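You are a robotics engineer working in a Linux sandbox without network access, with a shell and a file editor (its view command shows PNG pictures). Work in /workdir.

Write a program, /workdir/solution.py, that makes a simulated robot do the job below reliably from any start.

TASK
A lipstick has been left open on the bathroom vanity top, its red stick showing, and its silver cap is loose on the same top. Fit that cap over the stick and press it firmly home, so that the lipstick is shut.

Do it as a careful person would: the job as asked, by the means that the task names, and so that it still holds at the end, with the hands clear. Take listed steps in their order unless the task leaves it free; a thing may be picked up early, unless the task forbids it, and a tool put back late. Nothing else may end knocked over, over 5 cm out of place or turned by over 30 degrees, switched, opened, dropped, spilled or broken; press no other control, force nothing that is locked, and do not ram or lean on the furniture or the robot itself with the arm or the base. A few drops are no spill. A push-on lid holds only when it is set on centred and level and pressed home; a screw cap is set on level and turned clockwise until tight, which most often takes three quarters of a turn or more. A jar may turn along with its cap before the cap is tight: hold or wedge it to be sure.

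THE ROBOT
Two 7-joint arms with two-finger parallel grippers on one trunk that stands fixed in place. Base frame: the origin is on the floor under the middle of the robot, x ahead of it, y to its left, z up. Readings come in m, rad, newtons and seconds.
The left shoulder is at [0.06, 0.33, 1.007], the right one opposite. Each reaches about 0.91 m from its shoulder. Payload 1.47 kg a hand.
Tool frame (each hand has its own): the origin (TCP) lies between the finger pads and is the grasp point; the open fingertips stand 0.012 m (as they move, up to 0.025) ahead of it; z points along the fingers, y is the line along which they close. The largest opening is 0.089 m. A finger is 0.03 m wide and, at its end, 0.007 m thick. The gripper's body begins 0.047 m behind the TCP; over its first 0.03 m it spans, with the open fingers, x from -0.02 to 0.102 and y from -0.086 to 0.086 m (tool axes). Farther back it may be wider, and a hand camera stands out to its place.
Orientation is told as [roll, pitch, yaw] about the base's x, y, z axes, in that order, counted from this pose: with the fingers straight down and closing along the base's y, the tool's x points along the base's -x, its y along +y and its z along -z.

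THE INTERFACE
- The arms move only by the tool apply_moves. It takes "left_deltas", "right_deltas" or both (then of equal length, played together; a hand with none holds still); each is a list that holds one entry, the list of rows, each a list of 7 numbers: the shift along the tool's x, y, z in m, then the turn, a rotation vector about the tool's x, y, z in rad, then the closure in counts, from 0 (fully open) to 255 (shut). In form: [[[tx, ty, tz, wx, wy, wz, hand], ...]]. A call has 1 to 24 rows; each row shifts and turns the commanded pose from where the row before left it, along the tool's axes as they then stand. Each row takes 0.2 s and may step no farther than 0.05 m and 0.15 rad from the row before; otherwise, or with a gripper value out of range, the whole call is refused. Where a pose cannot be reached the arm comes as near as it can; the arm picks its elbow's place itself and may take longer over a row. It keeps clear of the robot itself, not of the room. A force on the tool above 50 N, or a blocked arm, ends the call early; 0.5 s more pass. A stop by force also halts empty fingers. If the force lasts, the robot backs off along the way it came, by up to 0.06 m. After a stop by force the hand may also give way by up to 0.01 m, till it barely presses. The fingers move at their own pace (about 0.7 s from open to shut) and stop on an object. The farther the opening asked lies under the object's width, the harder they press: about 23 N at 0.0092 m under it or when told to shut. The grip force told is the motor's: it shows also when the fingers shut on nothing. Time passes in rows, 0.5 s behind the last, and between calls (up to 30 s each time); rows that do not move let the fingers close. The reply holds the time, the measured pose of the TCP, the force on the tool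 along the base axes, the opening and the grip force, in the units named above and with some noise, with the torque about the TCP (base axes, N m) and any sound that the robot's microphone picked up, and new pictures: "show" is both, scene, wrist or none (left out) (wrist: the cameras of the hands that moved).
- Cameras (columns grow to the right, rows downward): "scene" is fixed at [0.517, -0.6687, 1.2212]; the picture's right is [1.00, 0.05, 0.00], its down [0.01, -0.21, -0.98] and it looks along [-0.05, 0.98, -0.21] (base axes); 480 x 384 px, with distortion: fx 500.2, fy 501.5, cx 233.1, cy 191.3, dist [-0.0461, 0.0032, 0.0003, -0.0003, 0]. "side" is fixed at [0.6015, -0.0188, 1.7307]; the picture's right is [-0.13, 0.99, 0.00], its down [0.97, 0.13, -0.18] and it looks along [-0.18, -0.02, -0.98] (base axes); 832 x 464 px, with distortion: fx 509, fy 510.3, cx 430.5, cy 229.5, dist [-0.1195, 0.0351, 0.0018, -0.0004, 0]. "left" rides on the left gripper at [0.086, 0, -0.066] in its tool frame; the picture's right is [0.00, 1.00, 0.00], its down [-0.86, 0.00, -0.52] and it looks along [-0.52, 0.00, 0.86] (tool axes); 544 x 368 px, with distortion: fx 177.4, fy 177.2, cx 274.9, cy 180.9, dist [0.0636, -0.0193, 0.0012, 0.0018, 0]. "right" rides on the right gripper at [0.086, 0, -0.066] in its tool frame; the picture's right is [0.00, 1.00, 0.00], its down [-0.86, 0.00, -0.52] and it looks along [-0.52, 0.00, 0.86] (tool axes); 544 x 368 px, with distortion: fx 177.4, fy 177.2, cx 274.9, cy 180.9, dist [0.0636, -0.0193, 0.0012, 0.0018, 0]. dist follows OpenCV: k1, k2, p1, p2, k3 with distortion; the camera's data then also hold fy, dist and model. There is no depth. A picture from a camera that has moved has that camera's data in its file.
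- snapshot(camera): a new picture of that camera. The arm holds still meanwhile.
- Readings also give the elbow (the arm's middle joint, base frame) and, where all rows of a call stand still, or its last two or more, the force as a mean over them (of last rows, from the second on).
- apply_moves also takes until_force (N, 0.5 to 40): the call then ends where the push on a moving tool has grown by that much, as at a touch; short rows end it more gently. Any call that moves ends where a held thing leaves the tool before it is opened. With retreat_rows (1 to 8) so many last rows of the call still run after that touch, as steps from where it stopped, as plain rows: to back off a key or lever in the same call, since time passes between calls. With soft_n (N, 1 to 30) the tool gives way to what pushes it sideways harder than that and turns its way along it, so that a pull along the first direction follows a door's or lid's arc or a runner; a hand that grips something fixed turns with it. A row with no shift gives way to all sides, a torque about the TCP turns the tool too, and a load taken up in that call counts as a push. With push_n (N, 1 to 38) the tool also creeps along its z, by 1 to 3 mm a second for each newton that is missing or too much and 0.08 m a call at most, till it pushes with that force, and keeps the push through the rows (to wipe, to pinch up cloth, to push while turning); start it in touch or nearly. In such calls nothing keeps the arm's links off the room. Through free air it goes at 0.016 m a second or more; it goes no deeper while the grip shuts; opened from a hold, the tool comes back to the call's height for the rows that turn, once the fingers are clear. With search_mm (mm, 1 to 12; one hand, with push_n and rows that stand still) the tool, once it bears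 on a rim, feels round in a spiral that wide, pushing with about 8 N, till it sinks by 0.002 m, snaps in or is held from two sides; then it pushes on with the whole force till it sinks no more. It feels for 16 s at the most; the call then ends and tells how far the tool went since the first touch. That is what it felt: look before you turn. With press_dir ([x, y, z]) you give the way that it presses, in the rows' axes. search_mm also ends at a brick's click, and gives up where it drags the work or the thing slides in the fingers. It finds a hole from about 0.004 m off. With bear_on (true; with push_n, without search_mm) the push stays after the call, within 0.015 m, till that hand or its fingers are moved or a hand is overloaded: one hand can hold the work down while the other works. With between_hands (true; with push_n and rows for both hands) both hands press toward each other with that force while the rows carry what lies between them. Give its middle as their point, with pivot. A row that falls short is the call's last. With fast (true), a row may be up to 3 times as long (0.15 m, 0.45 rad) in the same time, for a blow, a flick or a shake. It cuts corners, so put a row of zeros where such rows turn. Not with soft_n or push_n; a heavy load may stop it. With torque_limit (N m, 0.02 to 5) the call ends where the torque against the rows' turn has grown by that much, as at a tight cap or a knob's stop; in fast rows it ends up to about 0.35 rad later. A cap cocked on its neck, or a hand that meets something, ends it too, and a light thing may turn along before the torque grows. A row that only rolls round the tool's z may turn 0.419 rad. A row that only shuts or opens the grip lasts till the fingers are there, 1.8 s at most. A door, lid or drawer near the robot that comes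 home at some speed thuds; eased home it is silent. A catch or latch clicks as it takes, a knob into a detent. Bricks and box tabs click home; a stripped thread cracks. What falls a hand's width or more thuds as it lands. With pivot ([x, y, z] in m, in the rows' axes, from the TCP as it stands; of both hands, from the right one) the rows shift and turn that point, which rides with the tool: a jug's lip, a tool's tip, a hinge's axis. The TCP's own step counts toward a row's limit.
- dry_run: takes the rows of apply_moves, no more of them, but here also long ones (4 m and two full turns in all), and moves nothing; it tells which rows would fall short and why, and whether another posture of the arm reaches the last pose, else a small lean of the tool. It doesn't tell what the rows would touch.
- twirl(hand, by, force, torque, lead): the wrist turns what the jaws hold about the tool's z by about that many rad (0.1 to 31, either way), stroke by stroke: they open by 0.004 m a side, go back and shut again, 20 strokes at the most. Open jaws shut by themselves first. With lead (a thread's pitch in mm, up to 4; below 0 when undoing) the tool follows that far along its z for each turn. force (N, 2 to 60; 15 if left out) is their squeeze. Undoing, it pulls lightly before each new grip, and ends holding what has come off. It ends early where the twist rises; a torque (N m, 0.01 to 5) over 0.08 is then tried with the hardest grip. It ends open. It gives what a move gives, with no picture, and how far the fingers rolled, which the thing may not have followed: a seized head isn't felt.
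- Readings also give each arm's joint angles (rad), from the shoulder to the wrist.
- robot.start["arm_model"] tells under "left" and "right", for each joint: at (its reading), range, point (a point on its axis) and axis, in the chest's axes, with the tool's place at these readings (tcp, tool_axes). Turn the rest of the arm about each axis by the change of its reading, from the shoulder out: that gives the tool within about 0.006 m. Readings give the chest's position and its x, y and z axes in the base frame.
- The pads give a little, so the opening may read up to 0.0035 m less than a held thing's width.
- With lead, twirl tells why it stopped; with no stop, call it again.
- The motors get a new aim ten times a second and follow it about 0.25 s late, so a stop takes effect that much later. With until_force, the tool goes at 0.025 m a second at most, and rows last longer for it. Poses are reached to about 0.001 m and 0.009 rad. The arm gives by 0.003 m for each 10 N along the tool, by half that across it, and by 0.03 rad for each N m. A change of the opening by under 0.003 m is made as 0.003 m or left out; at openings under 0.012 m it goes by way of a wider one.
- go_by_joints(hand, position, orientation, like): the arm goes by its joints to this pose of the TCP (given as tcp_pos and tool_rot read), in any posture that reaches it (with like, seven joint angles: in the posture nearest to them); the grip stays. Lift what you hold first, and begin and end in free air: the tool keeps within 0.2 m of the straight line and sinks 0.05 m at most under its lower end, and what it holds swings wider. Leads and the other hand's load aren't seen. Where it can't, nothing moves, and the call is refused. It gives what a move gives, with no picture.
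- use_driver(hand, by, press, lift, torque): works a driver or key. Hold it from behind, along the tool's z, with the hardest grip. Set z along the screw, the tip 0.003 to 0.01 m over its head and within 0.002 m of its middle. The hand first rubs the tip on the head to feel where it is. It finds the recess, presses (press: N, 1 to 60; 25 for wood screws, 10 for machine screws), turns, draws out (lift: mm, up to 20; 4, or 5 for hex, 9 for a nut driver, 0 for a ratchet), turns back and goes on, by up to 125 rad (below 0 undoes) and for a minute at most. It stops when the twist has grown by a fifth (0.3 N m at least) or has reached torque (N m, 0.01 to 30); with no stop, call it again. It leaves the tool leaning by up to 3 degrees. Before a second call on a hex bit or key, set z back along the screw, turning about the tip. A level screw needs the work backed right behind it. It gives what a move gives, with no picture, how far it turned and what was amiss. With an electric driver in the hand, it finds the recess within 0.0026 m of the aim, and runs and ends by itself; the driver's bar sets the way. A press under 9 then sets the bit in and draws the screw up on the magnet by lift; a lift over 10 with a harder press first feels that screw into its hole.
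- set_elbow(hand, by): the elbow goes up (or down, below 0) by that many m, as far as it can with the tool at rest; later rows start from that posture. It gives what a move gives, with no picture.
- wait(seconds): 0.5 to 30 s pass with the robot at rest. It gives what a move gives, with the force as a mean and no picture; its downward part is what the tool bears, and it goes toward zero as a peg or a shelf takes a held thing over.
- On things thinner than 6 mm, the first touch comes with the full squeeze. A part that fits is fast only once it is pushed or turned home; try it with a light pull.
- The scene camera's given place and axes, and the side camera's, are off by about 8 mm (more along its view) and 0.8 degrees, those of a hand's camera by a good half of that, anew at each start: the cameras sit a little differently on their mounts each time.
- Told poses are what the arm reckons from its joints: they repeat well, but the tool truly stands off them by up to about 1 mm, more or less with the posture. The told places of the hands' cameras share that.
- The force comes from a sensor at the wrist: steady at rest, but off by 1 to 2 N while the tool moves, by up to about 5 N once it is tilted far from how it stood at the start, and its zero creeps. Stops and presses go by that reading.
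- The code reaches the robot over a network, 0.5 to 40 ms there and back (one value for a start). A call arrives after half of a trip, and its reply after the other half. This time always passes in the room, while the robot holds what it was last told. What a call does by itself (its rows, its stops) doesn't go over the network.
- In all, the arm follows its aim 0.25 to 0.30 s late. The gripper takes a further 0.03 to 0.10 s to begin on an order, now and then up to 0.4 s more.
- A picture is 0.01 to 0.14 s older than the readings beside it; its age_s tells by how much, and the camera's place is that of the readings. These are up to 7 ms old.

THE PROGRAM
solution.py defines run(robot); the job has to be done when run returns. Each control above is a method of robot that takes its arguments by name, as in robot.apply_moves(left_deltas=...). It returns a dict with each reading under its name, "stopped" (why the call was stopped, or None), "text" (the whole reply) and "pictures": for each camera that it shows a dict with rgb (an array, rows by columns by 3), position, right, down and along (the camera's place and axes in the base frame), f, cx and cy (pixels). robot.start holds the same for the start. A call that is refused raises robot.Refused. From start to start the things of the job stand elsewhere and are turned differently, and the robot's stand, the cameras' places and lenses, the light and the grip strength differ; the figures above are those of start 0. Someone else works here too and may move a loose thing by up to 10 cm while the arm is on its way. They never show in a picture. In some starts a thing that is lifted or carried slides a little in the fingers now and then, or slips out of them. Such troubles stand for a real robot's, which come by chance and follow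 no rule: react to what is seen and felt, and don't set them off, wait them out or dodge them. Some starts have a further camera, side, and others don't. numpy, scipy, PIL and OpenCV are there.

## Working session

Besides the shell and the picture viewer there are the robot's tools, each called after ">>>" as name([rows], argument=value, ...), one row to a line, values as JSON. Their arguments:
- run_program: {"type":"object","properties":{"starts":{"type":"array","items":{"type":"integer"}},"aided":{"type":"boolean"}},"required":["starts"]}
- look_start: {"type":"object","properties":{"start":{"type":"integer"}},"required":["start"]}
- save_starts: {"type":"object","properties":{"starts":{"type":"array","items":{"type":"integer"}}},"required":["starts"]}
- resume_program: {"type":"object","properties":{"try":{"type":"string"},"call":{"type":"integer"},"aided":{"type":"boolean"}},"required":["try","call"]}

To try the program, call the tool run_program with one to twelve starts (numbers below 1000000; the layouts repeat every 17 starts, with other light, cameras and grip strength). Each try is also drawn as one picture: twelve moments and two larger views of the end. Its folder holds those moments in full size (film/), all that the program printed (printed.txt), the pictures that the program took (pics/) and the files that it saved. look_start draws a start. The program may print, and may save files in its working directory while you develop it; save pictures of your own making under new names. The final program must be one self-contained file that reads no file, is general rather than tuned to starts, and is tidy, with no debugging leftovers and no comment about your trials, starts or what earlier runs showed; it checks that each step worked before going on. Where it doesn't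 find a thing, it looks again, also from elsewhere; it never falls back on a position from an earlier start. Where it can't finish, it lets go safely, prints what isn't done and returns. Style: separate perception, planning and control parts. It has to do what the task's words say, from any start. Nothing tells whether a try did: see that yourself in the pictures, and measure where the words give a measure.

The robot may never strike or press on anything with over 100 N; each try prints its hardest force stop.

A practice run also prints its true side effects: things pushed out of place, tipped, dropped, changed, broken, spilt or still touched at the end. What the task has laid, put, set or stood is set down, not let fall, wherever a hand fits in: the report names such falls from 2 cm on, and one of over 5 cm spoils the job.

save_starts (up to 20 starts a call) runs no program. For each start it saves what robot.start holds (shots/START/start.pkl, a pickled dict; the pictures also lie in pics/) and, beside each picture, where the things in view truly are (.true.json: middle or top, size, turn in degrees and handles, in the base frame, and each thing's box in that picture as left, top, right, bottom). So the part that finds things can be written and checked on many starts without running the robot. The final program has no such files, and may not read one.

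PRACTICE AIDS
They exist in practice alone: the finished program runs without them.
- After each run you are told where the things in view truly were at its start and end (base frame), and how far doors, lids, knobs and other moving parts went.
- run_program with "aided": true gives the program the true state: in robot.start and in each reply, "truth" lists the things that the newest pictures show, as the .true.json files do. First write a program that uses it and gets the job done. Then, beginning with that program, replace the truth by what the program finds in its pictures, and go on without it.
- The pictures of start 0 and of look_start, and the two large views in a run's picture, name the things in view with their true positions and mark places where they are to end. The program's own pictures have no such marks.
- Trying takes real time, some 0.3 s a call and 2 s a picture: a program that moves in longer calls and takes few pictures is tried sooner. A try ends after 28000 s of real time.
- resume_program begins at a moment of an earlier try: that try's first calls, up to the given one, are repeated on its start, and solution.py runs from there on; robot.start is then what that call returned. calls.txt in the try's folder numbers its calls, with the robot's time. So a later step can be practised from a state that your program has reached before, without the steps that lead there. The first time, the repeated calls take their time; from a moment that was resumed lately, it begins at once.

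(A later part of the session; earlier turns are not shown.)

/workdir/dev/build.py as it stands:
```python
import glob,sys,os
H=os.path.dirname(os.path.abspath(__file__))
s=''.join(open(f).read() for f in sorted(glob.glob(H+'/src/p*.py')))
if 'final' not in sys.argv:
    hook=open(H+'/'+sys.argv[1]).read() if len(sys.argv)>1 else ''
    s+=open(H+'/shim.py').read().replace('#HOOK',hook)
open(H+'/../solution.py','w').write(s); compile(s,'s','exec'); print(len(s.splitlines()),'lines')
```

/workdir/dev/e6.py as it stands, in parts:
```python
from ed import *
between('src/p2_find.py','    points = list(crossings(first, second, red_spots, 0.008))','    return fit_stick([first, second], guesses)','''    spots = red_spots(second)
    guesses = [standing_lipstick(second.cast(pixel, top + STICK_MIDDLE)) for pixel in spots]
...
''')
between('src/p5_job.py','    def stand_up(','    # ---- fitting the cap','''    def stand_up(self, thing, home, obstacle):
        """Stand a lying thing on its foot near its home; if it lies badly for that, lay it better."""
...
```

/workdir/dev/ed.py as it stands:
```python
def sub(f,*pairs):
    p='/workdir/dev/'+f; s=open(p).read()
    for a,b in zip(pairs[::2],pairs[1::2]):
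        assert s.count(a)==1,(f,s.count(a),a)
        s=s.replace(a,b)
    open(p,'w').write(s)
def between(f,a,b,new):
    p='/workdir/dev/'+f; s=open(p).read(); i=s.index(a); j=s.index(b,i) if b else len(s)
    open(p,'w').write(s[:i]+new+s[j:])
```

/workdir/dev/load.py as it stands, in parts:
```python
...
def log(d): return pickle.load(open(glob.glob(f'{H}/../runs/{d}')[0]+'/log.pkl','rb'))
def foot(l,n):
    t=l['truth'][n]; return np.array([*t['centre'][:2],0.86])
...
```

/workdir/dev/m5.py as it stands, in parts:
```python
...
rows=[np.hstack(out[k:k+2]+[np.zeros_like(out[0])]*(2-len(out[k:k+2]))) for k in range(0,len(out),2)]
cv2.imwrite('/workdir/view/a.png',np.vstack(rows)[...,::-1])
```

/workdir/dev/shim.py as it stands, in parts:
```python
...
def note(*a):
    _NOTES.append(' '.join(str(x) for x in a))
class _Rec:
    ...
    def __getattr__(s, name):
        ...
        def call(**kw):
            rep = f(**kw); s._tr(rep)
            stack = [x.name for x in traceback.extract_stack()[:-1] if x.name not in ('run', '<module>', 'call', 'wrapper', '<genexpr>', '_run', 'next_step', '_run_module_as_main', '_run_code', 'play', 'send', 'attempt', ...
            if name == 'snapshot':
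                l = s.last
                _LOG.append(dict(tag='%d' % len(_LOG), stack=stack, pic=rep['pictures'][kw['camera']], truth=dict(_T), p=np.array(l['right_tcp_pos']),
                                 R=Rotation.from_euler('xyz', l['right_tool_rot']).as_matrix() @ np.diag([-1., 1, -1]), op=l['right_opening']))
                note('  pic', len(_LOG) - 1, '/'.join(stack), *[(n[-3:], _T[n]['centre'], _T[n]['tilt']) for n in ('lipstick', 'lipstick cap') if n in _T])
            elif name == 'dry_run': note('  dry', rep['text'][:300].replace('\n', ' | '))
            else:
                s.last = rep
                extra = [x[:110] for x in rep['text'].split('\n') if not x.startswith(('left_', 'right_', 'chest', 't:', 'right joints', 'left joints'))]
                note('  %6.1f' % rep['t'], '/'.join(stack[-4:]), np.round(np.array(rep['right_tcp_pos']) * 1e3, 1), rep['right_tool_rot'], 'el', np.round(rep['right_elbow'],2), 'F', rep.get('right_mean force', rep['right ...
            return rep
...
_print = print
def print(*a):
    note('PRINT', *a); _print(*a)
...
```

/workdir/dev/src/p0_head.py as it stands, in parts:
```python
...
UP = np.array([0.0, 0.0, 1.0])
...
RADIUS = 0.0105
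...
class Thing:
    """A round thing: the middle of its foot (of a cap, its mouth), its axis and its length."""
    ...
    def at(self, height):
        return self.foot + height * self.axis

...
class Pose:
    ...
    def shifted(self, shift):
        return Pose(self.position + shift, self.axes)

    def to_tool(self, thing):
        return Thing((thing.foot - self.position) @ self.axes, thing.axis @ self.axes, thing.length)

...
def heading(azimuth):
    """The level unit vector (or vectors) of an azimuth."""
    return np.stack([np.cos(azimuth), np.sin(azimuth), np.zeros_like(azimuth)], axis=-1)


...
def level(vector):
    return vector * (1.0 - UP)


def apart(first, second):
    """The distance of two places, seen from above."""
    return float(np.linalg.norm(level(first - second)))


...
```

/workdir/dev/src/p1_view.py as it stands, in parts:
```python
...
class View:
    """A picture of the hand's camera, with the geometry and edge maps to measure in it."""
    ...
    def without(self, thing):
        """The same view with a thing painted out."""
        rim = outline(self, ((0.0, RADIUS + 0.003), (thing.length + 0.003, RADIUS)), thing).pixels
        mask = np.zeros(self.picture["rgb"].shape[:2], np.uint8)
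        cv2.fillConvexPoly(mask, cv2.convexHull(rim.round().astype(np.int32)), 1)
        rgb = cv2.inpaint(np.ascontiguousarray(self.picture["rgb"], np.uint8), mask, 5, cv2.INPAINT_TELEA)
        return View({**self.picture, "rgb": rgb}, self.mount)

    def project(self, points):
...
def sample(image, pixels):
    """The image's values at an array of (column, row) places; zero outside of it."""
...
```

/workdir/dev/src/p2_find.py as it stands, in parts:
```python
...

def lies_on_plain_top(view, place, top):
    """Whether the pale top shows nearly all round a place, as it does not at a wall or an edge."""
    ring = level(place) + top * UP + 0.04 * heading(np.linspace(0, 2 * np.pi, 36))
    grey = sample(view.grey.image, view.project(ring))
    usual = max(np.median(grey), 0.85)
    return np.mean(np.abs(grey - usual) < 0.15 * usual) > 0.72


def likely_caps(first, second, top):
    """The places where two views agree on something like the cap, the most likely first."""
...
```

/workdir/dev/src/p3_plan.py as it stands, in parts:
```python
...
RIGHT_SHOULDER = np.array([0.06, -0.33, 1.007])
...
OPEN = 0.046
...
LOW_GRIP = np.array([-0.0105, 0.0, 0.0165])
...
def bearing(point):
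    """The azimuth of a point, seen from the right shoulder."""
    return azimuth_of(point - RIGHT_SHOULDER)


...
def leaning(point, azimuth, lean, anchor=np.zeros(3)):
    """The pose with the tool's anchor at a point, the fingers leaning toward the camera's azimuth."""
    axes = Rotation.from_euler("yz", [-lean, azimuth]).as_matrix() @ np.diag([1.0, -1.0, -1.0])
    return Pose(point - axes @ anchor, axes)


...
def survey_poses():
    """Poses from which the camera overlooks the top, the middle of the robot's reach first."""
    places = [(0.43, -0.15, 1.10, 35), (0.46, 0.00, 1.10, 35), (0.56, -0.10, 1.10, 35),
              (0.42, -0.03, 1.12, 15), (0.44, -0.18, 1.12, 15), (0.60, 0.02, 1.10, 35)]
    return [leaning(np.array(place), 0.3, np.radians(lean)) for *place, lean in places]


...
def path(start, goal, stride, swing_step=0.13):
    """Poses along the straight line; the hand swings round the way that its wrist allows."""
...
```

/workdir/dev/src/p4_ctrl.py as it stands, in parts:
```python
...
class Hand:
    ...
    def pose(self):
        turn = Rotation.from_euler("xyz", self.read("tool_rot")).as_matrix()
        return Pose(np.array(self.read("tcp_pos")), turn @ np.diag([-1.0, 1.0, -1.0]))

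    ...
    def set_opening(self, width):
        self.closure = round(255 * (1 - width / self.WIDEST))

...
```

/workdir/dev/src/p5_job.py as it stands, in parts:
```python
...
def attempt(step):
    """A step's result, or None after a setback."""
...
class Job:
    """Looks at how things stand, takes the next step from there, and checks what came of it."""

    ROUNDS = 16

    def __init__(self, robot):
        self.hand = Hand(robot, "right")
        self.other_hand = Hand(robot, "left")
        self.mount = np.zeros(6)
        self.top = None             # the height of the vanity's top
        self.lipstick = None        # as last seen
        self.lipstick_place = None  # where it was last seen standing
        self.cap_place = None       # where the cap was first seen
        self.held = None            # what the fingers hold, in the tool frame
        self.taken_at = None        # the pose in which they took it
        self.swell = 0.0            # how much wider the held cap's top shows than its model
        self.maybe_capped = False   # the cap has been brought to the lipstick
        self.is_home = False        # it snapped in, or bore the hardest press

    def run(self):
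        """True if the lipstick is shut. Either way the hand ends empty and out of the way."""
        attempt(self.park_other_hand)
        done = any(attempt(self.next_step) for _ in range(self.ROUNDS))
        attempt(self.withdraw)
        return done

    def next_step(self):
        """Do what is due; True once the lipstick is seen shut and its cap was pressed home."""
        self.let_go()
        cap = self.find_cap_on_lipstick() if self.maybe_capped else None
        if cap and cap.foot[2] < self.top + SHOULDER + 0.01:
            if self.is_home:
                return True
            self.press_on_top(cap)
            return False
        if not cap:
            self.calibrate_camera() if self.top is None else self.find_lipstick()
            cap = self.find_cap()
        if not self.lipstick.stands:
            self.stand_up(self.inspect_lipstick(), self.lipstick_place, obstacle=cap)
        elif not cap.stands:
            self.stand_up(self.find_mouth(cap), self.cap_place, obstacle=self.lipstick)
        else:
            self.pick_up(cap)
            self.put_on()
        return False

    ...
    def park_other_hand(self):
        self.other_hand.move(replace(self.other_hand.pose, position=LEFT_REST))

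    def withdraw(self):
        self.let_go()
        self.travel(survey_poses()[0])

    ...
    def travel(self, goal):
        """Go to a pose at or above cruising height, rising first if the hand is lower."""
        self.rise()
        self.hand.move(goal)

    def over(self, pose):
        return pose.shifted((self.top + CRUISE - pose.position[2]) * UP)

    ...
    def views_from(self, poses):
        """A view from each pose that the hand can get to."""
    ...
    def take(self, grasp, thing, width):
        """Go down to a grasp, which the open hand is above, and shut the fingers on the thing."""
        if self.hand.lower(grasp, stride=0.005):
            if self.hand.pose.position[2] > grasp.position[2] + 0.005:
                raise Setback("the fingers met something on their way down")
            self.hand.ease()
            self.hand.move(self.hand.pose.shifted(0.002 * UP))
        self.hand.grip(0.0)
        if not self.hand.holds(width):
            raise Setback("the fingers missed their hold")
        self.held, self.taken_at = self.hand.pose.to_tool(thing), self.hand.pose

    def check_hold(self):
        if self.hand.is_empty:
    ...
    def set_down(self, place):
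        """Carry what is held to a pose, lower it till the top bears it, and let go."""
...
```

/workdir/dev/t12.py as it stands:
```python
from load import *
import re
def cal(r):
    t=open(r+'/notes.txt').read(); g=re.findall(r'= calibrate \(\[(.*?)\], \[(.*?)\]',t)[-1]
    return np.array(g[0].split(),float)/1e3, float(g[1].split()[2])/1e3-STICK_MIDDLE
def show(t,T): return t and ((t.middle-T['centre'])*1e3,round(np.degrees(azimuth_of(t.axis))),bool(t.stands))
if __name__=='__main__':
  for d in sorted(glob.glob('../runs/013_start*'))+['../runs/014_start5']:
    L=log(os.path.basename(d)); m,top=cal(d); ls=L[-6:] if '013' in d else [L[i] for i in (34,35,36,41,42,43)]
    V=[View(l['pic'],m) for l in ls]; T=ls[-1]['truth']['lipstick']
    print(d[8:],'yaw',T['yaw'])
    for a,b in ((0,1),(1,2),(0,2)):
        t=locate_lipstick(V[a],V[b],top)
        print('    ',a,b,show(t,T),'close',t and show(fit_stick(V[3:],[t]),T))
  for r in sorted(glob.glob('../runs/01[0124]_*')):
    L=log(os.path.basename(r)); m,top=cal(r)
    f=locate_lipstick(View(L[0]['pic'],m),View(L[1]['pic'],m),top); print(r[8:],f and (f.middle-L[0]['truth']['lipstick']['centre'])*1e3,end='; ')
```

```bash
cd /workdir/dev; for r in 015_start109 014_start3 015_start101; do echo $r; grep -n "take/grip\|held thing left\|release/grip\|pic .* pick_up\|end_darkness\|pic .*find_mouth" ../runs/$r/notes.txt | grep -v PRINT | sed -E 's/el \[[^]]*\]//; s/F \[[^]]*\]//; s/\(.ick., \[[^]]*\], [0-9]*\)//; s/stopped in //; s/\(right hand\).*tool;/LEFT/; s/the commanded.*//' | cut -c1-170; done
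```

```text
015_start109
98:  pic 15 pick_up  ('cap', [0.58, -0.04, 0.883], 0)
101:    93.0 pick_up/take/grip [580.4 -42.  899. ] [0.0, 0.523, -2.639]   op 0.0208 28.2
102:  pic 16 pick_up  ('cap', [0.581, -0.042, 0.884], 0)
105:    96.6 line_up/travel/rise/move [579.8 -42.4 975.3] [0.0, 0.524, -2.641]   op 0.0 22.8 row 6 LEFT 
164:  pic 25 find_mouth  ('cap', [0.623, -0.035, 0.871], 90)
165:= end_darkness 0.959801085293293
172:   170.1 stand_up/take/grip [611.2 -41.2 886.2] [0.005, 0.0, 0.136]   op 0.0208 27.6
175:   181.3 stand_up/set_down/move [588.8 -37.2 947.1] [0.005, -0.002, -2.639]   op 0.0 22.1 row 2 LEFT 
230:  pic 34 find_mouth  ('cap', [0.608, -0.025, 0.871], 90)
231:= end_darkness 0.35108280181884766
237:   256.1 stand_up/take/grip [598.8 -29.8 887.3] [-0.002, 1.044, -2.649]   op 0.0205 28.4
239:   265.6 stand_up/set_down/travel/move [583.7 -53.2 974.2] [0.002, -0.183, 1.995]   op 0.0 21.0 row 23 LEFT 
296:  pic 43 find_mouth  ('cap', [0.572, -0.032, 0.871], 90)
297:= end_darkness 0.4252158999443054
303:   336.3 stand_up/take/grip [578.4 -40.3 885.7] [0.0, 0.0, 2.164]   op 0.0208 28.1
308:   354.3 stand_up/set_down/release/grip [588.8 -36.5 885.9] [-0.003, -0.005, -2.635]   op 0.0403 0.1
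366:  pic 52 find_mouth  ('cap', [0.58, -0.042, 0.871], 90)
367:= end_darkness 0.36830031871795654
373:   431.0 stand_up/take/grip [569.4 -45.2 887.6] [-0.002, 1.047, -2.656]   op 0.0208 27.4
374:   434.4 set_down/travel/rise/move [569.5 -45.2 962.7] [0.0, 1.047, -2.655]   op 0.0 23.0 row 5 LEFT 
433:  pic 61 find_mouth  ('cap', [0.603, -0.036, 0.871], 90)
434:= end_darkness 0.3602072596549988
440:   508.2 stand_up/take/grip [591.8 -38.7 887.9] [0.0, 1.047, -2.859]   op 0.0208 28.7
442:   515.0 stand_up/set_down/travel/move [588.6 -44.9 974.9] [0.004, 0.564, 2.845]   op 0.0 22.7 heard: thud row 9 LEFT 
504:  pic 70 find_mouth  ('cap', [0.595, -0.033, 0.871], 90)
505:= end_darkness 0.9644989296793938
511:   587.6 stand_up/take/grip [604.2 -35.9 886.6] [0.0, -0.003, 2.723]   op 0.0208 28.3
513:   594.9 stand_up/set_down/travel/move [591.8 -40.1 974.1] [-0.002, -0.002, -2.068]   op 0.0 20.7 row 12 LEFT 
570:  pic 79 find_mouth  ('cap', [0.588, -0.04, 0.871], 90)
571:= end_darkness 0.954430352896452
578:   667.2 stand_up/take/grip [584.9 -49.4 885.8] [-0.003, 0.004, 1.119]   op 0.0208 27.8
583:   687.0 stand_up/set_down/release/grip [589.2 -37.6 885.9] [-0.005, -0.003, -2.639]   op 0.0406 0.0
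643:  pic 88 find_mouth  ('cap', [0.582, -0.045, 0.871], 90)
644:= end_darkness 0.3693973422050476
650:   763.9 stand_up/take/grip [571.9 -49.3 887.3] [0.014, 1.047, -2.646]   op 0.0208 27.9
656:   785.0 stand_up/set_down/release/grip [580.  -58.  894.1] [0.004, -0.522, 1.555]   op 0.0406 0.1
715:  pic 97 pick_up  ('cap', [0.581, -0.041, 0.883], 0)
718:   847.1 pick_up/take/grip [580.  -42.7 899.8] [0.005, 0.522, -2.634]   op 0.0208 27.6
719:  pic 98 pick_up  ('cap', [0.581, -0.042, 0.884], 0)
723:   852.6 put_on/line_up/travel/move [603.4 -29.4 974.2] [0.005, 0.522, -2.634]   op 0.0 20.8 row 2 LEFT 
783:  pic 107 find_mouth  ('cap', [0.591, 0.001, 0.871], 90)
784:= end_darkness 0.9778503160923719
790:   924.5 stand_up/take/grip [591.1  10.8 886.2] [-0.007, -0.003, -1.539]   op 0.0208 28.1
795:   943.0 stand_up/set_down/release/grip [570.9 -46.4 886.5] [0.003, 0.005, 0.504]   op 0.0406 0.1
854:  pic 116 find_mouth  ('cap', [0.577, -0.036, 0.871], 90)
855:= end_darkness 0.3640233278274536
861:  1020.3 stand_up/take/grip [567.3 -39.6 887.7] [-0.005, 1.049, -2.658]   op 0.0208 28.4
867:  1042.0 stand_up/set_down/release/grip [580.4 -60.  892.9] [-0.002, -0.525, 1.555]   op 0.0406 0.0
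927:  pic 125 pick_up  ('cap', [0.581, -0.042, 0.883], 0)
930:  1104.0 pick_up/take/grip [581.3 -44.2 899.5] [0.003, 0.52, -2.634]   op 0.0208 27.7
931:  pic 126 pick_up  ('cap', [0.582, -0.044, 0.884], 0)
992:  1169.9 put_on/release/grip [727.9  39.9 928.9] [0.0, 0.536, -2.641]   op 0.0406 0.0
014_start3
88:  pic 14 pick_up  ('cap', [0.58, -0.09, 0.883], 0)
91:    88.7 pick_up/take/grip [578.9 -90.8 898.4] [0.005, 0.522, -2.707]   op 0.0206 28.1
92:  pic 15 pick_up  ('cap', [0.58, -0.091, 0.884], 0)
96:    95.0 put_on/line_up/travel/move [613.3 -61.5 973.6] [0.005, 0.52, -2.69]   op 0.0 22.4 row 3 LEFT 
146:  pic 23 find_mouth  ('cap', [0.623, -0.064, 0.871], 90)
147:= end_darkness 0.9805082306265831
153:   163.8 stand_up/take/grip [630.7 -62.4 885.1] [-0.002, -0.003, -2.791]   op 0.0206 28.1
159:   185.0 stand_up/set_down/release/grip [569.7 -94.6 885.3] [0.0, 0.002, 0.435]   op 0.0409 0.1
211:  pic 31 find_mouth  ('cap', [0.578, -0.093, 0.871], 90)
212:= end_darkness 0.41233348846435547
218:   255.7 stand_up/take/grip [566.2 -97.3 886.8] [0.002, 1.047, -2.65]   op 0.0206 28.3
224:   276.5 stand_up/set_down/release/grip [ 577.  -109.   895.5] [-0.002, -0.522, 1.473]   op 0.0395 0.0
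278:  pic 40 pick_up  ('cap', [0.579, -0.093, 0.883], 0)
281:   338.6 pick_up/take/grip [578.4 -94.  898.5] [-0.004, 0.522, -2.719]   op 0.0206 28.0
282:  pic 41 pick_up  ('cap', [0.579, -0.094, 0.884], 0)
285:   340.9 line_up/travel/rise/move [578.7 -93.2 945.2] [-0.004, 0.522, -2.719]   op 0.0 22.2 row 3 LEFT 
340:  pic 49 pick_up  ('cap', [0.579, -0.092, 0.883], 0)
343:   394.9 pick_up/take/grip [578.  -94.2 898.6] [-0.005, 0.529, -2.719]   op 0.0206 27.8
344:  pic 50 pick_up  ('cap', [0.58, -0.093, 0.884], 0)
347:   398.3 line_up/travel/rise/move [577.6 -94.5 970.3] [-0.005, 0.53, -2.721]   op 0.0 22.3 row 4 LEFT 
395:  pic 58 find_mouth  ('cap', [0.572, -0.113, 0.871], 90)
396:= end_darkness 0.41696345806121826
402:   463.5 stand_up/take/grip [ 566.1 -123.2  886.4] [0.002, 1.048, -2.025]   op 0.0203 27.9
408:   485.7 stand_up/set_down/release/grip [ 577.5 -108.6  894.2] [-0.002, -0.527, 1.482]   op 0.0395 0.1
457:  pic 66 pick_up  ('cap', [0.579, -0.093, 0.883], 0)
460:   541.9 pick_up/take/grip [578.2 -94.1 898.1] [-0.005, 0.531, -2.715]   op 0.0206 28.3
461:  pic 67 pick_up  ('cap', [0.579, -0.093, 0.884], 0)
015_start101
91:  pic 14 pick_up  ('cap', [0.58, -0.09, 0.883], 0)
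94:    86.6 pick_up/take/grip [579.4 -90.3 899.2] [-0.004, 0.52, -2.712]   op 0.0208 27.8
95:  pic 15 pick_up  ('cap', [0.58, -0.09, 0.884], 0)
98:    89.0 line_up/travel/rise/move [578.9 -90.6 947.2] [-0.004, 0.52, -2.712]   op 0.0 22.3 row 3 LEFT 
148:  pic 23 pick_up  ('cap', [0.578, -0.089, 0.883], 0)
151:   143.1 pick_up/take/grip [577.6 -89.8 898.8] [-0.004, 0.52, -2.707]   op 0.0208 27.1
152:  pic 24 pick_up  ('cap', [0.578, -0.089, 0.884], 0)
214:   212.2 put_on/release/grip [667.6  67.1 925.8] [0.002, 0.522, -2.566]   op 0.0409 0.0
```

```bash
cd /workdir/dev; cat > t15.py <<'EOF'
from t12 import *
# was anything moved before the first grasp?  and: gate on the whole ring vs. on the side away from the robot
def share(view,place,top,az):
    ring = level(place) + top * UP + 0.04 * heading(az)
    grey = sample(view.grey.image, view.project(ring)); usual = max(np.median(grey), 0.85)
    return np.mean(np.abs(grey - usual) < 0.15 * usual)
import builtins
globals()['lies_on_plain_top']; likely_caps.__globals__['lies_on_plain_top']=lambda *a: True
for r in sorted(glob.glob('../runs/01[01245]_*')):
    L=log(os.path.basename(r)); m,top=cal(r); k=next(i for i,l in enumerate(L) if 'pick_up' in l['stack'] or i==len(L)-1)
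    mv=max(np.abs(np.subtract(L[k]['truth'][n]['centre'],L[0]['truth'][n]['centre'])).max() for n in ('lipstick','lipstick cap'))
    ids=[i for i,l in enumerate(L) if 'find_cap' in l['stack'] and not any('inspect' in s for s in l['stack'])][:4]
    out=[]
    for a,b in zip(ids[::2],ids[1::2]):
        V=[View(L[i]['pic'],m).without(Thing(foot(L[i],'lipstick'),UP,.066)) for i in (a,b)]; c=foot(L[a],'lipstick cap'); seen=[]
        for p in likely_caps(*V,top):
            if any(apart(p,q)<.02 for q in seen): continue
            seen.append(p)
            out.append('%s(%.2f,%.2f) %.2f/%.2f'%('T' if apart(p,c)<.03 else 'F',*p[:2],min(share(v,p,top,np.linspace(0,6.283,36)) for v in V),min(share(v,p,top,np.linspace(-2.0,2.0,36)) for v in V)))
    print(r[8:],'moved %.3f'%mv,*out)
EOF
python t15.py
```

```text
010_start0 moved 0.000 T(0.58,-0.09) 0.97/0.94
010_start1 moved 0.000 F(0.47,0.29) 0.17/0.22 T(0.58,-0.04) 1.00/1.00 T(0.58,-0.04) 1.00/1.00
010_start2 moved 0.000 T(0.58,-0.04) 1.00/1.00 F(0.70,-0.02) 0.92/0.89
010_start3 moved 0.000 T(0.58,-0.09) 1.00/1.00
011_start1 moved 0.000 T(0.58,-0.04) 1.00/1.00
011_start10 moved 0.000 T(0.58,-0.04) 1.00/1.00
011_start11 moved 0.032 T(0.62,0.02) 1.00/1.00 T(0.60,0.05) 1.00/1.00
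011_start12 moved 0.000
011_start4 moved 0.000 T(0.58,-0.09) 0.94/1.00
011_start5 moved 0.000 T(0.58,-0.04) 1.00/1.00
011_start6 moved 0.000 T(0.58,-0.04) 0.97/0.97
011_start7 moved 0.000 T(0.58,-0.04) 1.00/1.00
011_start8 moved 0.000 F(0.42,0.34) 0.17/0.25 T(0.53,0.01) 1.00/1.00
011_start9 moved 0.000 T(0.58,-0.04) 1.00/1.00 F(0.67,0.03) 0.89/0.86
012_start11 moved 0.000 T(0.58,0.01) 1.00/1.00
012_start12 moved 0.000 T(0.53,0.01) 1.00/1.00
012_start13 moved 0.000 T(0.58,-0.04) 1.00/1.00
012_start14 moved 0.000 T(0.58,0.01) 0.92/0.89
012_start15 moved 0.000 T(0.58,-0.04) 0.94/0.92 T(0.58,-0.00) 0.94/1.00
012_start16 moved 0.000 T(0.58,-0.09) 1.00/1.00
012_start7 moved 0.000 T(0.58,-0.04) 1.00/1.00
014_start0 moved 0.000 T(0.58,-0.09) 0.97/0.97 T(0.70,0.02) 0.83/0.86
014_start1 moved 0.000 T(0.58,-0.04) 1.00/1.00
014_start2 moved 0.000 T(0.58,-0.04) 1.00/1.00 T(0.64,0.03) 1.00/1.00
014_start3 moved 0.000 T(0.58,-0.09) 1.00/1.00 T(0.62,-0.06) 1.00/1.00
014_start4 moved 0.000 T(0.58,-0.09) 0.94/0.97
014_start5 moved 0.000 T(0.57,-0.03) 0.92/0.92 F(0.60,0.08) 1.00/1.00 F(0.57,0.05) 0.89/0.81 T(0.58,-0.04) 1.00/1.00
014_start6 moved 0.000 T(0.58,-0.04) 0.92/0.89 T(0.51,-0.00) 0.92/0.92
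014_start7 moved 0.000 T(0.58,-0.04) 1.00/1.00 T(0.61,0.05) 1.00/1.00
015_start100 moved 0.000 T(0.58,-0.04) 0.92/0.92
015_start101 moved 0.000 T(0.58,-0.09) 1.00/1.00 T(0.58,-0.09) 1.00/1.00
015_start102 moved 0.000 T(0.58,-0.09) 1.00/1.00
015_start103 moved 0.000 T(0.58,-0.04) 1.00/1.00
015_start104 moved 0.000 T(0.58,-0.04) 1.00/1.00 F(0.70,-0.02) 0.83/0.83
015_start105 moved 0.000 T(0.58,-0.09) 1.00/1.00
015_start106 moved 0.000 T(0.58,-0.09) 0.97/0.97 F(0.47,0.24) 0.14/0.22
015_start107 moved 0.000 T(0.58,-0.04) 1.00/1.00
015_start108 moved 0.000 T(0.58,-0.04) 0.97/0.97
015_start109 moved 0.000 T(0.58,-0.04) 1.00/1.00 T(0.63,-0.04) 1.00/1.00
015_start110 moved 0.000 T(0.53,0.01) 1.00/1.00
015_start111 moved 0.000 T(0.58,-0.04) 1.00/1.00
```

```bash
cd /workdir/dev; cat m5.py; python - <<'EOF'
from load import *
L=log('015_start110'); ims=[]
for i in (0,1):
    v=View(L[i]['pic'],np.zeros(6)); im=cv2.resize(L[i]['pic']['rgb'],None,fx=1.5,fy=1.5).copy()
    for x in np.arange(.35,.96,.1):
        for y in np.arange(-.4,.41,.1):
            p=v.project(np.array([x,y,.86]))*1.5
            if 0<p[0]<816 and 0<p[1]<552: cv2.circle(im,tuple(map(int,p)),2,(0,0,255),-1); cv2.putText(im,'%.2f,%.1f'%(x,y),(int(p[0])+3,int(p[1])),0,.33,(0,0,255),1)
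    ims.append(im)
cv2.imwrite('/workdir/view/a.png',np.hstack(ims)[...,::-1])
EOF
```

```text
from load import *
import sys
L=log(sys.argv[1]); ids=[int(x) for x in sys.argv[2].split(',')]
pts=[np.array(eval(a)) for a in sys.argv[3:]]
out=[]
for i in ids:
    v=View(L[i]['pic'],np.zeros(6)); im=cv2.resize(np.ascontiguousarray(v.picture['rgb']),None,fx=1.5,fy=1.5,interpolation=cv2.INTER_CUBIC)
    for p in pts:
        u=v.project(p)*1.5; cv2.circle(im,tuple(int(x) for x in u),22,(0,255,0),1)
    out.append(im)
rows=[np.hstack(out[k:k+2]+[np.zeros_like(out[0])]*(2-len(out[k:k+2]))) for k in range(0,len(out),2)]
cv2.imwrite('/workdir/view/a.png',np.vstack(rows)[...,::-1])
```

View /workdir/view/a.png

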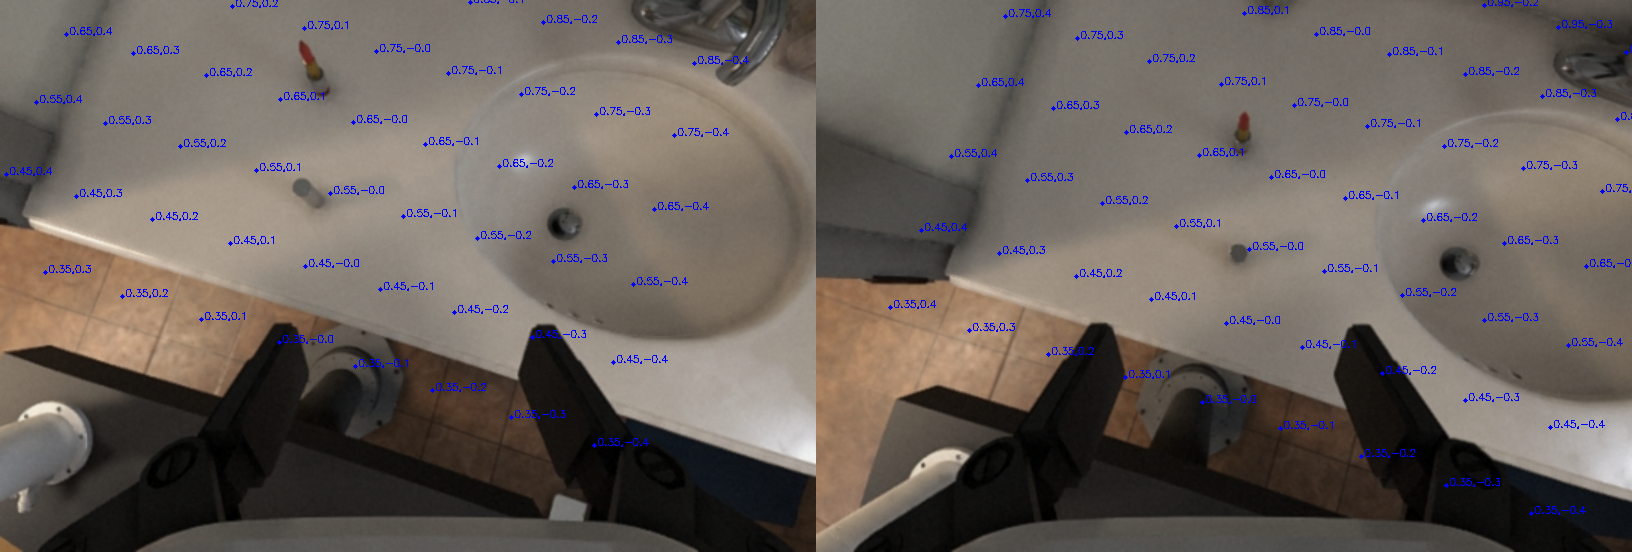

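```bash
cd /workdir/dev; cat > e7.py <<'EOF'
from ed import *
sub('src/p2_find.py','''    """Whether the pale top shows nearly all round a place, as it does not at a wall or an edge."""
    ring = level(place) + top * UP + 0.04 * heading(np.linspace(0, 2 * np.pi, 36))
''','''    """Whether the pale top shows beside and behind a place, as it does not at a wall."""
    ring = level(place) + top * UP + 0.04 * heading(np.linspace(-2, 2, 36))
''')
sub('src/p5_job.py','''    ROUNDS = 16
''','''    ROUNDS = 50
    PATIENCE = 7    # rounds on end in which the fingers get hold of nothing
''','''        self.is_home = False        # it snapped in, or bore the hardest press
''','''        self.is_home = False        # it snapped in, or bore the hardest press
        self.idle_rounds = 0
''','''        done = any(attempt(self.next_step) for _ in range(self.ROUNDS))
        attempt(self.withdraw)
        return done
''','''        for _ in range(self.ROUNDS):
            self.idle_rounds += 1
            done = attempt(self.next_step)
            if done or self.idle_rounds >= self.PATIENCE:
                break
        attempt(self.withdraw)
        return done
''','''self.hand.pose.to_tool(thing), self.hand.pose
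''','''self.hand.pose.to_tool(thing), self.hand.pose
        self.idle_rounds = 0
''')
EOF
python e7.py; cat > hook_move.py <<'EOF'
_job = _real
_CASES = {(668, 58): ('lipstick', (0, .1)), (735, -18): ('lipstick', (.1, 0)), (734, 32): ('lipstick', (.07, .07)), (572, 2): ('lipstick', (-.1, 0)),
          (554, 26): ('lipstick cap', (-.1, 0)), (643, 64): ('lipstick cap', (0, -.1)), (613, 77): ('lipstick cap', (.05, .087)),
          (561, 21): ('belief', (.08, .06)), (698, 43): ('belief', (-.04, .09)), (671, 48): ('capbelief', (.03, -.03))}
def _real(robot):
    c = _T['lipstick']['centre']; name, d = _CASES[min(_CASES, key=lambda k: np.hypot(k[0] - c[0] * 1e3, k[1] - c[1] * 1e3))]; d = np.array([*d, 0]); _print('case', name, d)
    if name.endswith('belief'):
        pick = Job.pick_up; once = []
        def pick_up(self, cap):
            if name == 'capbelief' and not once: once.append(1); cap = replace(cap, foot=cap.foot + d)
            pick(self, cap)
            if not once: once.append(1); self.lipstick = replace(self.lipstick, foot=self.lipstick.foot + d)
        Job.pick_up = pick_up
        return _job(robot)
    job = Job(robot); job.park_other_hand(); job.top = 0.86; list(job.views_from(survey_poses()[1:2]))
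    p = np.array([*_T[name]['centre'][:2], 0.86]); t = Thing(p, UP, .066)
    lean = np.radians(50 if apart(p + d, RIGHT_SHOULDER) > .76 else 30)
    g = leaning(t.at(0.016 if name == 'lipstick' else .028), bearing(p), lean, LOW_GRIP)
    job.hand.set_opening(OPEN); job.travel(job.over(g)); job.take(g, t, 2 * RADIUS); job.set_down(job.hand.pose.shifted(d)); job.withdraw()
    robot.start = robot.last; note('PRINT staged')
    _job(robot)
EOF
python build.py hook_move.py
```

```text
1327 lines
```

>>> run_program(starts=[0,1,2,3,4,5,6,8,9,15], aided=true)

```text
start 0: the program ran to its end; ended at 247 s after 128 calls; force stops 0; side effects: none; picture: runs/016_start0/film.png
truly, at the start (base frame, m): lipstick middle [0.668, 0.058, 0.893], turned -74.0 degrees; vanity light switch middle [0.706, 0.233, 1.196], turned to -0.0 degrees (shut 0.0, open 44.0); lipstick cap middle [0.58, -0.09, 0.883], turned -90.0 degrees; exhaust fan switch middle [0.754, 0.233, 1.196], turned to -0.0 degrees (shut 0.0, open 44.0)
truly, at the end (base frame, m): lipstick middle [0.665, 0.157, 0.893], turned -71.0 degrees; left tip-out tray middle [0.473, -0.273, 0.717], turned to -0.0 degrees (shut 0.0, open 40.0); lipstick cap middle [0.665, 0.157, 0.91], turned -76.0 degrees; vanity light switch middle [0.706, 0.233, 1.196], turned to -0.0 degrees (shut 0.0, open 44.0)
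truly, parts that move: vanity light switch turns from 0 (shut) to 44 (open) degrees: -0 at the start, -0 to -0 on the way, -0 at the end; exhaust fan switch turns from 0 (shut) to 44 (open) degrees: -0 at the start, -0 to -0 on the way, -0 at the end; left vanity drawer slides from 0 (shut) to 328 (open) mm: 0 at the start, 0 to 0 on the way, 0 at the end; left tip-out tray turns from 0 (shut) to 40 (open) degrees: -0 at the start, -0 to -0 on the way, -0 at the end; basin stopper slides from 0 (shut) to 15 (open) mm: 0 at the start, 0 to 0 on the way, 0 at the end
case lipstick [0.  0.1 0. ]
Done: the cap is on the lipstick and pressed home.
pics 23 t 247.3 real 552

start 1: the program ran to its end; ended at 285 s after 162 calls; force stops 0; side effects: none; picture: runs/016_start1/film.png
truly, at the start (base frame, m): lipstick middle [0.643, 0.064, 0.893], turned -170.0 degrees; lipstick cap middle [0.58, -0.04, 0.883], turned -90.0 degrees; vanity light switch middle [0.706, 0.283, 1.196], turned to -0.0 degrees (shut 0.0, open 44.0); left tip-out tray middle [0.473, -0.223, 0.717], turned to -0.0 degrees (shut 0.0, open 40.0); exhaust fan switch middle [0.754, 0.283, 1.196], turned to -0.0 degrees (shut 0.0, open 44.0)
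truly, at the end (base frame, m): lipstick middle [0.643, 0.062, 0.893], turned -170.0 degrees; lipstick cap middle [0.643, 0.062, 0.91], turned -68.0 degrees; left tip-out tray middle [0.473, -0.223, 0.717], turned to -0.0 degrees (shut 0.0, open 40.0); vanity light switch middle [0.706, 0.283, 1.196], turned to -0.0 degrees (shut 0.0, open 44.0)
truly, parts that move: vanity light switch turns from 0 (shut) to 44 (open) degrees: -0 at the start, -0 to -0 on the way, -0 at the end; left tip-out tray turns from 0 (shut) to 40 (open) degrees: -0 at the start, -0 to -0 on the way, -0 at the end; exhaust fan switch turns from 0 (shut) to 44 (open) degrees: -0 at the start, -0 to -0 on the way, -0 at the end; left vanity drawer slides from 0 (shut) to 328 (open) mm: 0 at the start, 0 to 0 on the way, 0 at the end; hand soap bottle pump slides from 0 (shut) to 8 (open) mm: -0 at the start, -0 to -0 on the way, -0 at the end; basin stopper slides from 0 (shut) to 15 (open) mm: 0 at the start, 0 to 0 on the way, 0 at the end; faucet lever turns from 0 (shut) to 25 (open) degrees: -0 at the start, -0 to -0 on the way, -0 at the end
case lipstick cap [ 0.  -0.1  0. ]
Setback: a move was stopped (stopped in row 3 (right hand): the held thing left the tool; the commanded pose is now the measured one).
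Done: the cap is on the lipstick and pressed home.
pics 32 t 285.2 real 613

start 2: the program ran to its end; ended at 396 s after 242 calls; force stops 0; side effects: none; picture: runs/016_start2/film.png
truly, at the start (base frame, m): lipstick middle [0.735, -0.018, 0.893], turned -86.0 degrees; lipstick cap middle [0.58, -0.04, 0.883], turned -90.0 degrees; vanity light switch middle [0.706, 0.283, 1.196], turned to -0.0 degrees (shut 0.0, open 44.0); left tip-out tray middle [0.473, -0.223, 0.717], turned to -0.0 degrees (shut 0.0, open 40.0); exhaust fan switch middle [0.754, 0.283, 1.196], turned to -0.0 degrees (shut 0.0, open 44.0)
truly, at the end (base frame, m): lipstick middle [0.837, -0.016, 0.893], turned -85.0 degrees; left tip-out tray middle [0.473, -0.223, 0.717], turned to -0.0 degrees (shut 0.0, open 40.0); vanity light switch middle [0.706, 0.283, 1.196], turned to -0.0 degrees (shut 0.0, open 44.0)
truly, parts that move: vanity light switch turns from 0 (shut) to 44 (open) degrees: -0 at the start, -0 to -0 on the way, -0 at the end; left tip-out tray turns from 0 (shut) to 40 (open) degrees: -0 at the start, -0 to -0 on the way, -0 at the end; exhaust fan switch turns from 0 (shut) to 44 (open) degrees: -0 at the start, -0 to -0 on the way, -0 at the end; hand soap bottle pump slides from 0 (shut) to 8 (open) mm: -0 at the start, -0 to -0 on the way, -0 at the end; left vanity drawer slides from 0 (shut) to 328 (open) mm: 0 at the start, 0 to 0 on the way, 0 at the end; basin stopper slides from 0 (shut) to 15 (open) mm: 0 at the start, 0 to 0 on the way, 0 at the end; faucet lever turns from 0 (shut) to 25 (open) degrees: -0 at the start, -0 to -0 on the way, -0 at the end; faucet temperature collar turns from -45 (shut) to 45 (open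) degrees: 0 at the start, 0 to 0 on the way, 0 at the end
case lipstick [0.1 0.  0. ]
Done: the cap is on the lipstick and pressed home.
pics 39 t 396.0 real 919

start 3: the program ran to its end; ended at 1163 s after 512 calls; force stops 0; side effects: none; picture: runs/016_start3/film.png
truly, at the start (base frame, m): lipstick middle [0.734, 0.032, 0.893], turned 173.0 degrees; lipstick cap middle [0.58, -0.09, 0.883], turned -90.0 degrees; vanity light switch middle [0.706, 0.233, 1.196], turned to -0.0 degrees (shut 0.0, open 44.0); exhaust fan switch middle [0.754, 0.233, 1.196], turned to -0.0 degrees (shut 0.0, open 44.0)
truly, at the end (base frame, m): lipstick middle [0.801, 0.1, 0.893], turned 172.0 degrees; left tip-out tray middle [0.473, -0.273, 0.717], turned to -0.0 degrees (shut 0.0, open 40.0); vanity light switch middle [0.706, 0.233, 1.196], turned to -0.0 degrees (shut 0.0, open 44.0)
truly, parts that move: vanity light switch turns from 0 (shut) to 44 (open) degrees: -0 at the start, -0 to -0 on the way, -0 at the end; exhaust fan switch turns from 0 (shut) to 44 (open) degrees: -0 at the start, -0 to -0 on the way, -0 at the end; hand soap bottle pump slides from 0 (shut) to 8 (open) mm: -0 at the start, -0 to -0 on the way, -0 at the end; left vanity drawer slides from 0 (shut) to 328 (open) mm: 0 at the start, 0 to 0 on the way, 0 at the end; left tip-out tray turns from 0 (shut) to 40 (open) degrees: -0 at the start, -0 to -0 on the way, -0 at the end; basin stopper slides from 0 (shut) to 15 (open) mm: 0 at the start, 0 to 0 on the way, 0 at the end; faucet lever turns from 0 (shut) to 25 (open) degrees: -0 at the start, -0 to -0 on the way, -0 at the end
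case lipstick [0.07 0.07 0.  ]
Setback: a move was stopped (stopped in row 4 (right hand): the held thing left the tool; the commanded pose is now the measured one).
Setback: the open lipstick is nowhere to be seen.
Setback: the open lipstick is nowhere to be seen.
Setback: the open lipstick is nowhere to be seen.
Setback: the open lipstick is nowhere to be seen.
Setback: the open lipstick is nowhere to be seen.
Setback: the open lipstick is nowhere to be seen.
Setback: the open lipstick is nowhere to be seen.
Not done: the lipstick is not shut.
pics 132 t 1163.0 real 2245

start 4: the program ran to its end; ended at 207 s after 122 calls; force stops 0; side effects: none; picture: runs/016_start4/film.png
truly, at the start (base frame, m): lipstick middle [0.572, 0.002, 0.893], turned 14.0 degrees; vanity light switch middle [0.706, 0.233, 1.196], turned to -0.0 degrees (shut 0.0, open 44.0); lipstick cap middle [0.58, -0.09, 0.883], turned -90.0 degrees
truly, at the end (base frame, m): lipstick middle [0.472, 0.002, 0.893], turned 14.0 degrees; lipstick cap middle [0.472, 0.002, 0.91], turned -76.0 degrees; left tip-out tray middle [0.473, -0.273, 0.717], turned to -0.0 degrees (shut 0.0, open 40.0); vanity light switch middle [0.706, 0.233, 1.196], turned to -0.0 degrees (shut 0.0, open 44.0)
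truly, parts that move: vanity light switch turns from 0 (shut) to 44 (open) degrees: -0 at the start, -0 to -0 on the way, -0 at the end; left vanity drawer slides from 0 (shut) to 328 (open) mm: 0 at the start, 0 to 0 on the way, 0 at the end; hand soap bottle pump slides from 0 (shut) to 8 (open) mm: -0 at the start, -0 to -0 on the way, -0 at the end; left tip-out tray turns from 0 (shut) to 40 (open) degrees: -0 at the start, -0 to -0 on the way, -0 at the end; basin stopper slides from 0 (shut) to 15 (open) mm: 0 at the start, 0 to 0 on the way, 0 at the end
case lipstick [-0.1  0.   0. ]
Done: the cap is on the lipstick and pressed home.
pics 23 t 207.1 real 467

start 5: the program ran to its end; ended at 223 s after 132 calls; force stops 0; side effects: none; picture: runs/016_start5/film.png
truly, at the start (base frame, m): lipstick middle [0.613, 0.077, 0.893], turned 136.0 degrees; vanity light switch middle [0.706, 0.283, 1.196], turned to -0.0 degrees (shut 0.0, open 44.0); lipstick cap middle [0.58, -0.04, 0.883], turned -90.0 degrees; exhaust fan switch middle [0.754, 0.283, 1.196], turned to -0.0 degrees (shut 0.0, open 44.0)
truly, at the end (base frame, m): lipstick middle [0.623, 0.08, 0.893], turned 138.0 degrees; lipstick cap middle [0.623, 0.08, 0.91], turned -146.0 degrees; left tip-out tray middle [0.473, -0.223, 0.717], turned to -0.0 degrees (shut 0.0, open 40.0); vanity light switch middle [0.706, 0.283, 1.196], turned to -0.0 degrees (shut 0.0, open 44.0)
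truly, parts that move: vanity light switch turns from 0 (shut) to 44 (open) degrees: -0 at the start, -0 to -0 on the way, -0 at the end; exhaust fan switch turns from 0 (shut) to 44 (open) degrees: -0 at the start, -0 to -0 on the way, -0 at the end; hand soap bottle pump slides from 0 (shut) to 8 (open) mm: -0 at the start, -0 to -0 on the way, -0 at the end; left tip-out tray turns from 0 (shut) to 40 (open) degrees: -0 at the start, -0 to -0 on the way, -0 at the end; left vanity drawer slides from 0 (shut) to 328 (open) mm: 0 at the start, 0 to 0 on the way, 0 at the end; basin stopper slides from 0 (shut) to 15 (open) mm: 0 at the start, 0 to 0 on the way, 0 at the end
case lipstick cap [0.05 0.09 0.  ]
Done: the cap is on the lipstick and pressed home.
pics 24 t 223.1 real 515

start 6: the program ran to its end; ended at 221 s after 134 calls; force stops 0; side effects: none; picture: runs/016_start6/film.png
truly, at the start (base frame, m): lipstick middle [0.554, 0.026, 0.893], turned -27.0 degrees; vanity light switch middle [0.706, 0.283, 1.196], turned to -0.0 degrees (shut 0.0, open 44.0); lipstick cap middle [0.58, -0.04, 0.883], turned -90.0 degrees; exhaust fan switch middle [0.754, 0.283, 1.196], turned to -0.0 degrees (shut 0.0, open 44.0); left tip-out tray middle [0.473, -0.223, 0.717], turned to -0.0 degrees (shut 0.0, open 40.0)
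truly, at the end (base frame, m): lipstick middle [0.553, 0.025, 0.893], turned -26.0 degrees; lipstick cap middle [0.553, 0.025, 0.91], turned -90.0 degrees; left tip-out tray middle [0.473, -0.223, 0.717], turned to -0.0 degrees (shut 0.0, open 40.0); vanity light switch middle [0.706, 0.283, 1.196], turned to -0.0 degrees (shut 0.0, open 44.0)
truly, parts that move: vanity light switch turns from 0 (shut) to 44 (open) degrees: -0 at the start, -0 to -0 on the way, -0 at the end; exhaust fan switch turns from 0 (shut) to 44 (open) degrees: -0 at the start, -0 to -0 on the way, -0 at the end; left tip-out tray turns from 0 (shut) to 40 (open) degrees: -0 at the start, -0 to -0 on the way, -0 at the end; left vanity drawer slides from 0 (shut) to 328 (open) mm: 0 at the start, 0 to 0 on the way, 0 at the end; hand soap bottle pump slides from 0 (shut) to 8 (open) mm: -0 at the start, -0 to -0 on the way, -0 at the end; basin stopper slides from 0 (shut) to 15 (open) mm: 0 at the start, 0 to 0 on the way, 0 at the end
case lipstick cap [-0.1  0.   0. ]
Done: the cap is on the lipstick and pressed home.
pics 26 t 221.0 real 525

start 8: the program ran to its end; ended at 229 s after 142 calls; force stops 0; side effects: none; picture: runs/016_start8/film.png
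truly, at the start (base frame, m): lipstick middle [0.671, 0.048, 0.893], turned 61.0 degrees; lipstick cap middle [0.53, 0.01, 0.883], turned -90.0 degrees; vanity light switch middle [0.656, 0.333, 1.196], turned to -0.0 degrees (shut 0.0, open 44.0); exhaust fan switch middle [0.704, 0.333, 1.196], turned to -0.0 degrees (shut 0.0, open 44.0); left tip-out tray middle [0.423, -0.173, 0.717], turned to -0.0 degrees (shut 0.0, open 40.0)
truly, at the end (base frame, m): lipstick middle [0.67, 0.047, 0.893], turned 61.0 degrees; lipstick cap middle [0.67, 0.047, 0.91], turned -96.0 degrees; left tip-out tray middle [0.423, -0.173, 0.717], turned to -0.0 degrees (shut 0.0, open 40.0); vanity light switch middle [0.656, 0.333, 1.196], turned to -0.0 degrees (shut 0.0, open 44.0); exhaust fan switch middle [0.704, 0.333, 1.196], turned to -0.0 degrees (shut 0.0, open 44.0)
truly, parts that move: vanity light switch turns from 0 (shut) to 44 (open) degrees: -0 at the start, -0 to -0 on the way, -0 at the end; exhaust fan switch turns from 0 (shut) to 44 (open) degrees: -0 at the start, -0 to -0 on the way, -0 at the end; left tip-out tray turns from 0 (shut) to 40 (open) degrees: -0 at the start, -0 to -0 on the way, -0 at the end; left vanity drawer slides from 0 (shut) to 328 (open) mm: 0 at the start, 0 to 0 on the way, 0 at the end; basin stopper slides from 0 (shut) to 15 (open) mm: 0 at the start, 0 to 0 on the way, 0 at the end
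case capbelief [ 0.03 -0.03  0.  ]
Setback: the cap is no longer where it was.
Done: the cap is on the lipstick and pressed home.
pics 30 t 228.7 real 513

start 9: the program ran to its end; ended at 184 s after 119 calls; force stops 0; side effects: none; picture: runs/016_start9/film.png
truly, at the start (base frame, m): lipstick middle [0.698, 0.043, 0.893], turned -65.0 degrees; lipstick cap middle [0.58, -0.04, 0.883], turned -90.0 degrees; vanity light switch middle [0.706, 0.283, 1.196], turned to -0.0 degrees (shut 0.0, open 44.0); exhaust fan switch middle [0.754, 0.283, 1.196], turned to -0.0 degrees (shut 0.0, open 44.0); left tip-out tray middle [0.473, -0.222, 0.717], turned to -0.0 degrees (shut 0.0, open 40.0)
truly, at the end (base frame, m): lipstick middle [0.698, 0.042, 0.893], turned -65.0 degrees; lipstick cap middle [0.698, 0.042, 0.91], turned -90.0 degrees; left tip-out tray middle [0.473, -0.222, 0.717], turned to -0.0 degrees (shut 0.0, open 40.0); vanity light switch middle [0.706, 0.283, 1.196], turned to -0.0 degrees (shut 0.0, open 44.0)
truly, parts that move: vanity light switch turns from 0 (shut) to 44 (open) degrees: -0 at the start, -0 to -0 on the way, -0 at the end; exhaust fan switch turns from 0 (shut) to 44 (open) degrees: -0 at the start, -0 to -0 on the way, -0 at the end; left tip-out tray turns from 0 (shut) to 40 (open) degrees: -0 at the start, -0 to -0 on the way, -0 at the end; hand soap bottle pump slides from 0 (shut) to 8 (open) mm: -0 at the start, -0 to -0 on the way, -0 at the end; left vanity drawer slides from 0 (shut) to 328 (open) mm: 0 at the start, 0 to 0 on the way, 0 at the end; basin stopper slides from 0 (shut) to 15 (open) mm: 0 at the start, 0 to 0 on the way, 0 at the end
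case belief [-0.04  0.09  0.  ]
Done: the cap is on the lipstick and pressed home.
pics 23 t 184.2 real 445

start 15: the program ran to its end; ended at 165 s after 112 calls; force stops 0; side effects: none; picture: runs/016_start15/film.png
truly, at the start (base frame, m): lipstick middle [0.561, 0.021, 0.893], turned 146.0 degrees; lipstick cap middle [0.58, -0.04, 0.883], turned -90.0 degrees; vanity light switch middle [0.706, 0.283, 1.196], turned to -0.0 degrees (shut 0.0, open 44.0); left tip-out tray middle [0.473, -0.223, 0.717], turned to -0.0 degrees (shut 0.0, open 40.0); exhaust fan switch middle [0.754, 0.283, 1.196], turned to -0.0 degrees (shut 0.0, open 44.0)
truly, at the end (base frame, m): lipstick middle [0.562, 0.021, 0.893], turned 147.0 degrees; lipstick cap middle [0.562, 0.021, 0.91], turned -122.0 degrees; left tip-out tray middle [0.473, -0.223, 0.717], turned to -0.0 degrees (shut 0.0, open 40.0); vanity light switch middle [0.706, 0.283, 1.196], turned to -0.0 degrees (shut 0.0, open 44.0)
truly, parts that move: vanity light switch turns from 0 (shut) to 44 (open) degrees: -0 at the start, -0 to -0 on the way, -0 at the end; left tip-out tray turns from 0 (shut) to 40 (open) degrees: -0 at the start, -0 to -0 on the way, -0 at the end; exhaust fan switch turns from 0 (shut) to 44 (open) degrees: -0 at the start, -0 to -0 on the way, -0 at the end; hand soap bottle pump slides from 0 (shut) to 8 (open) mm: -0 at the start, -0 to -0 on the way, -0 at the end; left vanity drawer slides from 0 (shut) to 328 (open) mm: 0 at the start, 0 to 0 on the way, 0 at the end; basin stopper slides from 0 (shut) to 15 (open) mm: 0 at the start, 0 to 0 on the way, 0 at the end
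case belief [0.08 0.06 0.  ]
Done: the cap is on the lipstick and pressed home.
pics 23 t 165.4 real 412
```

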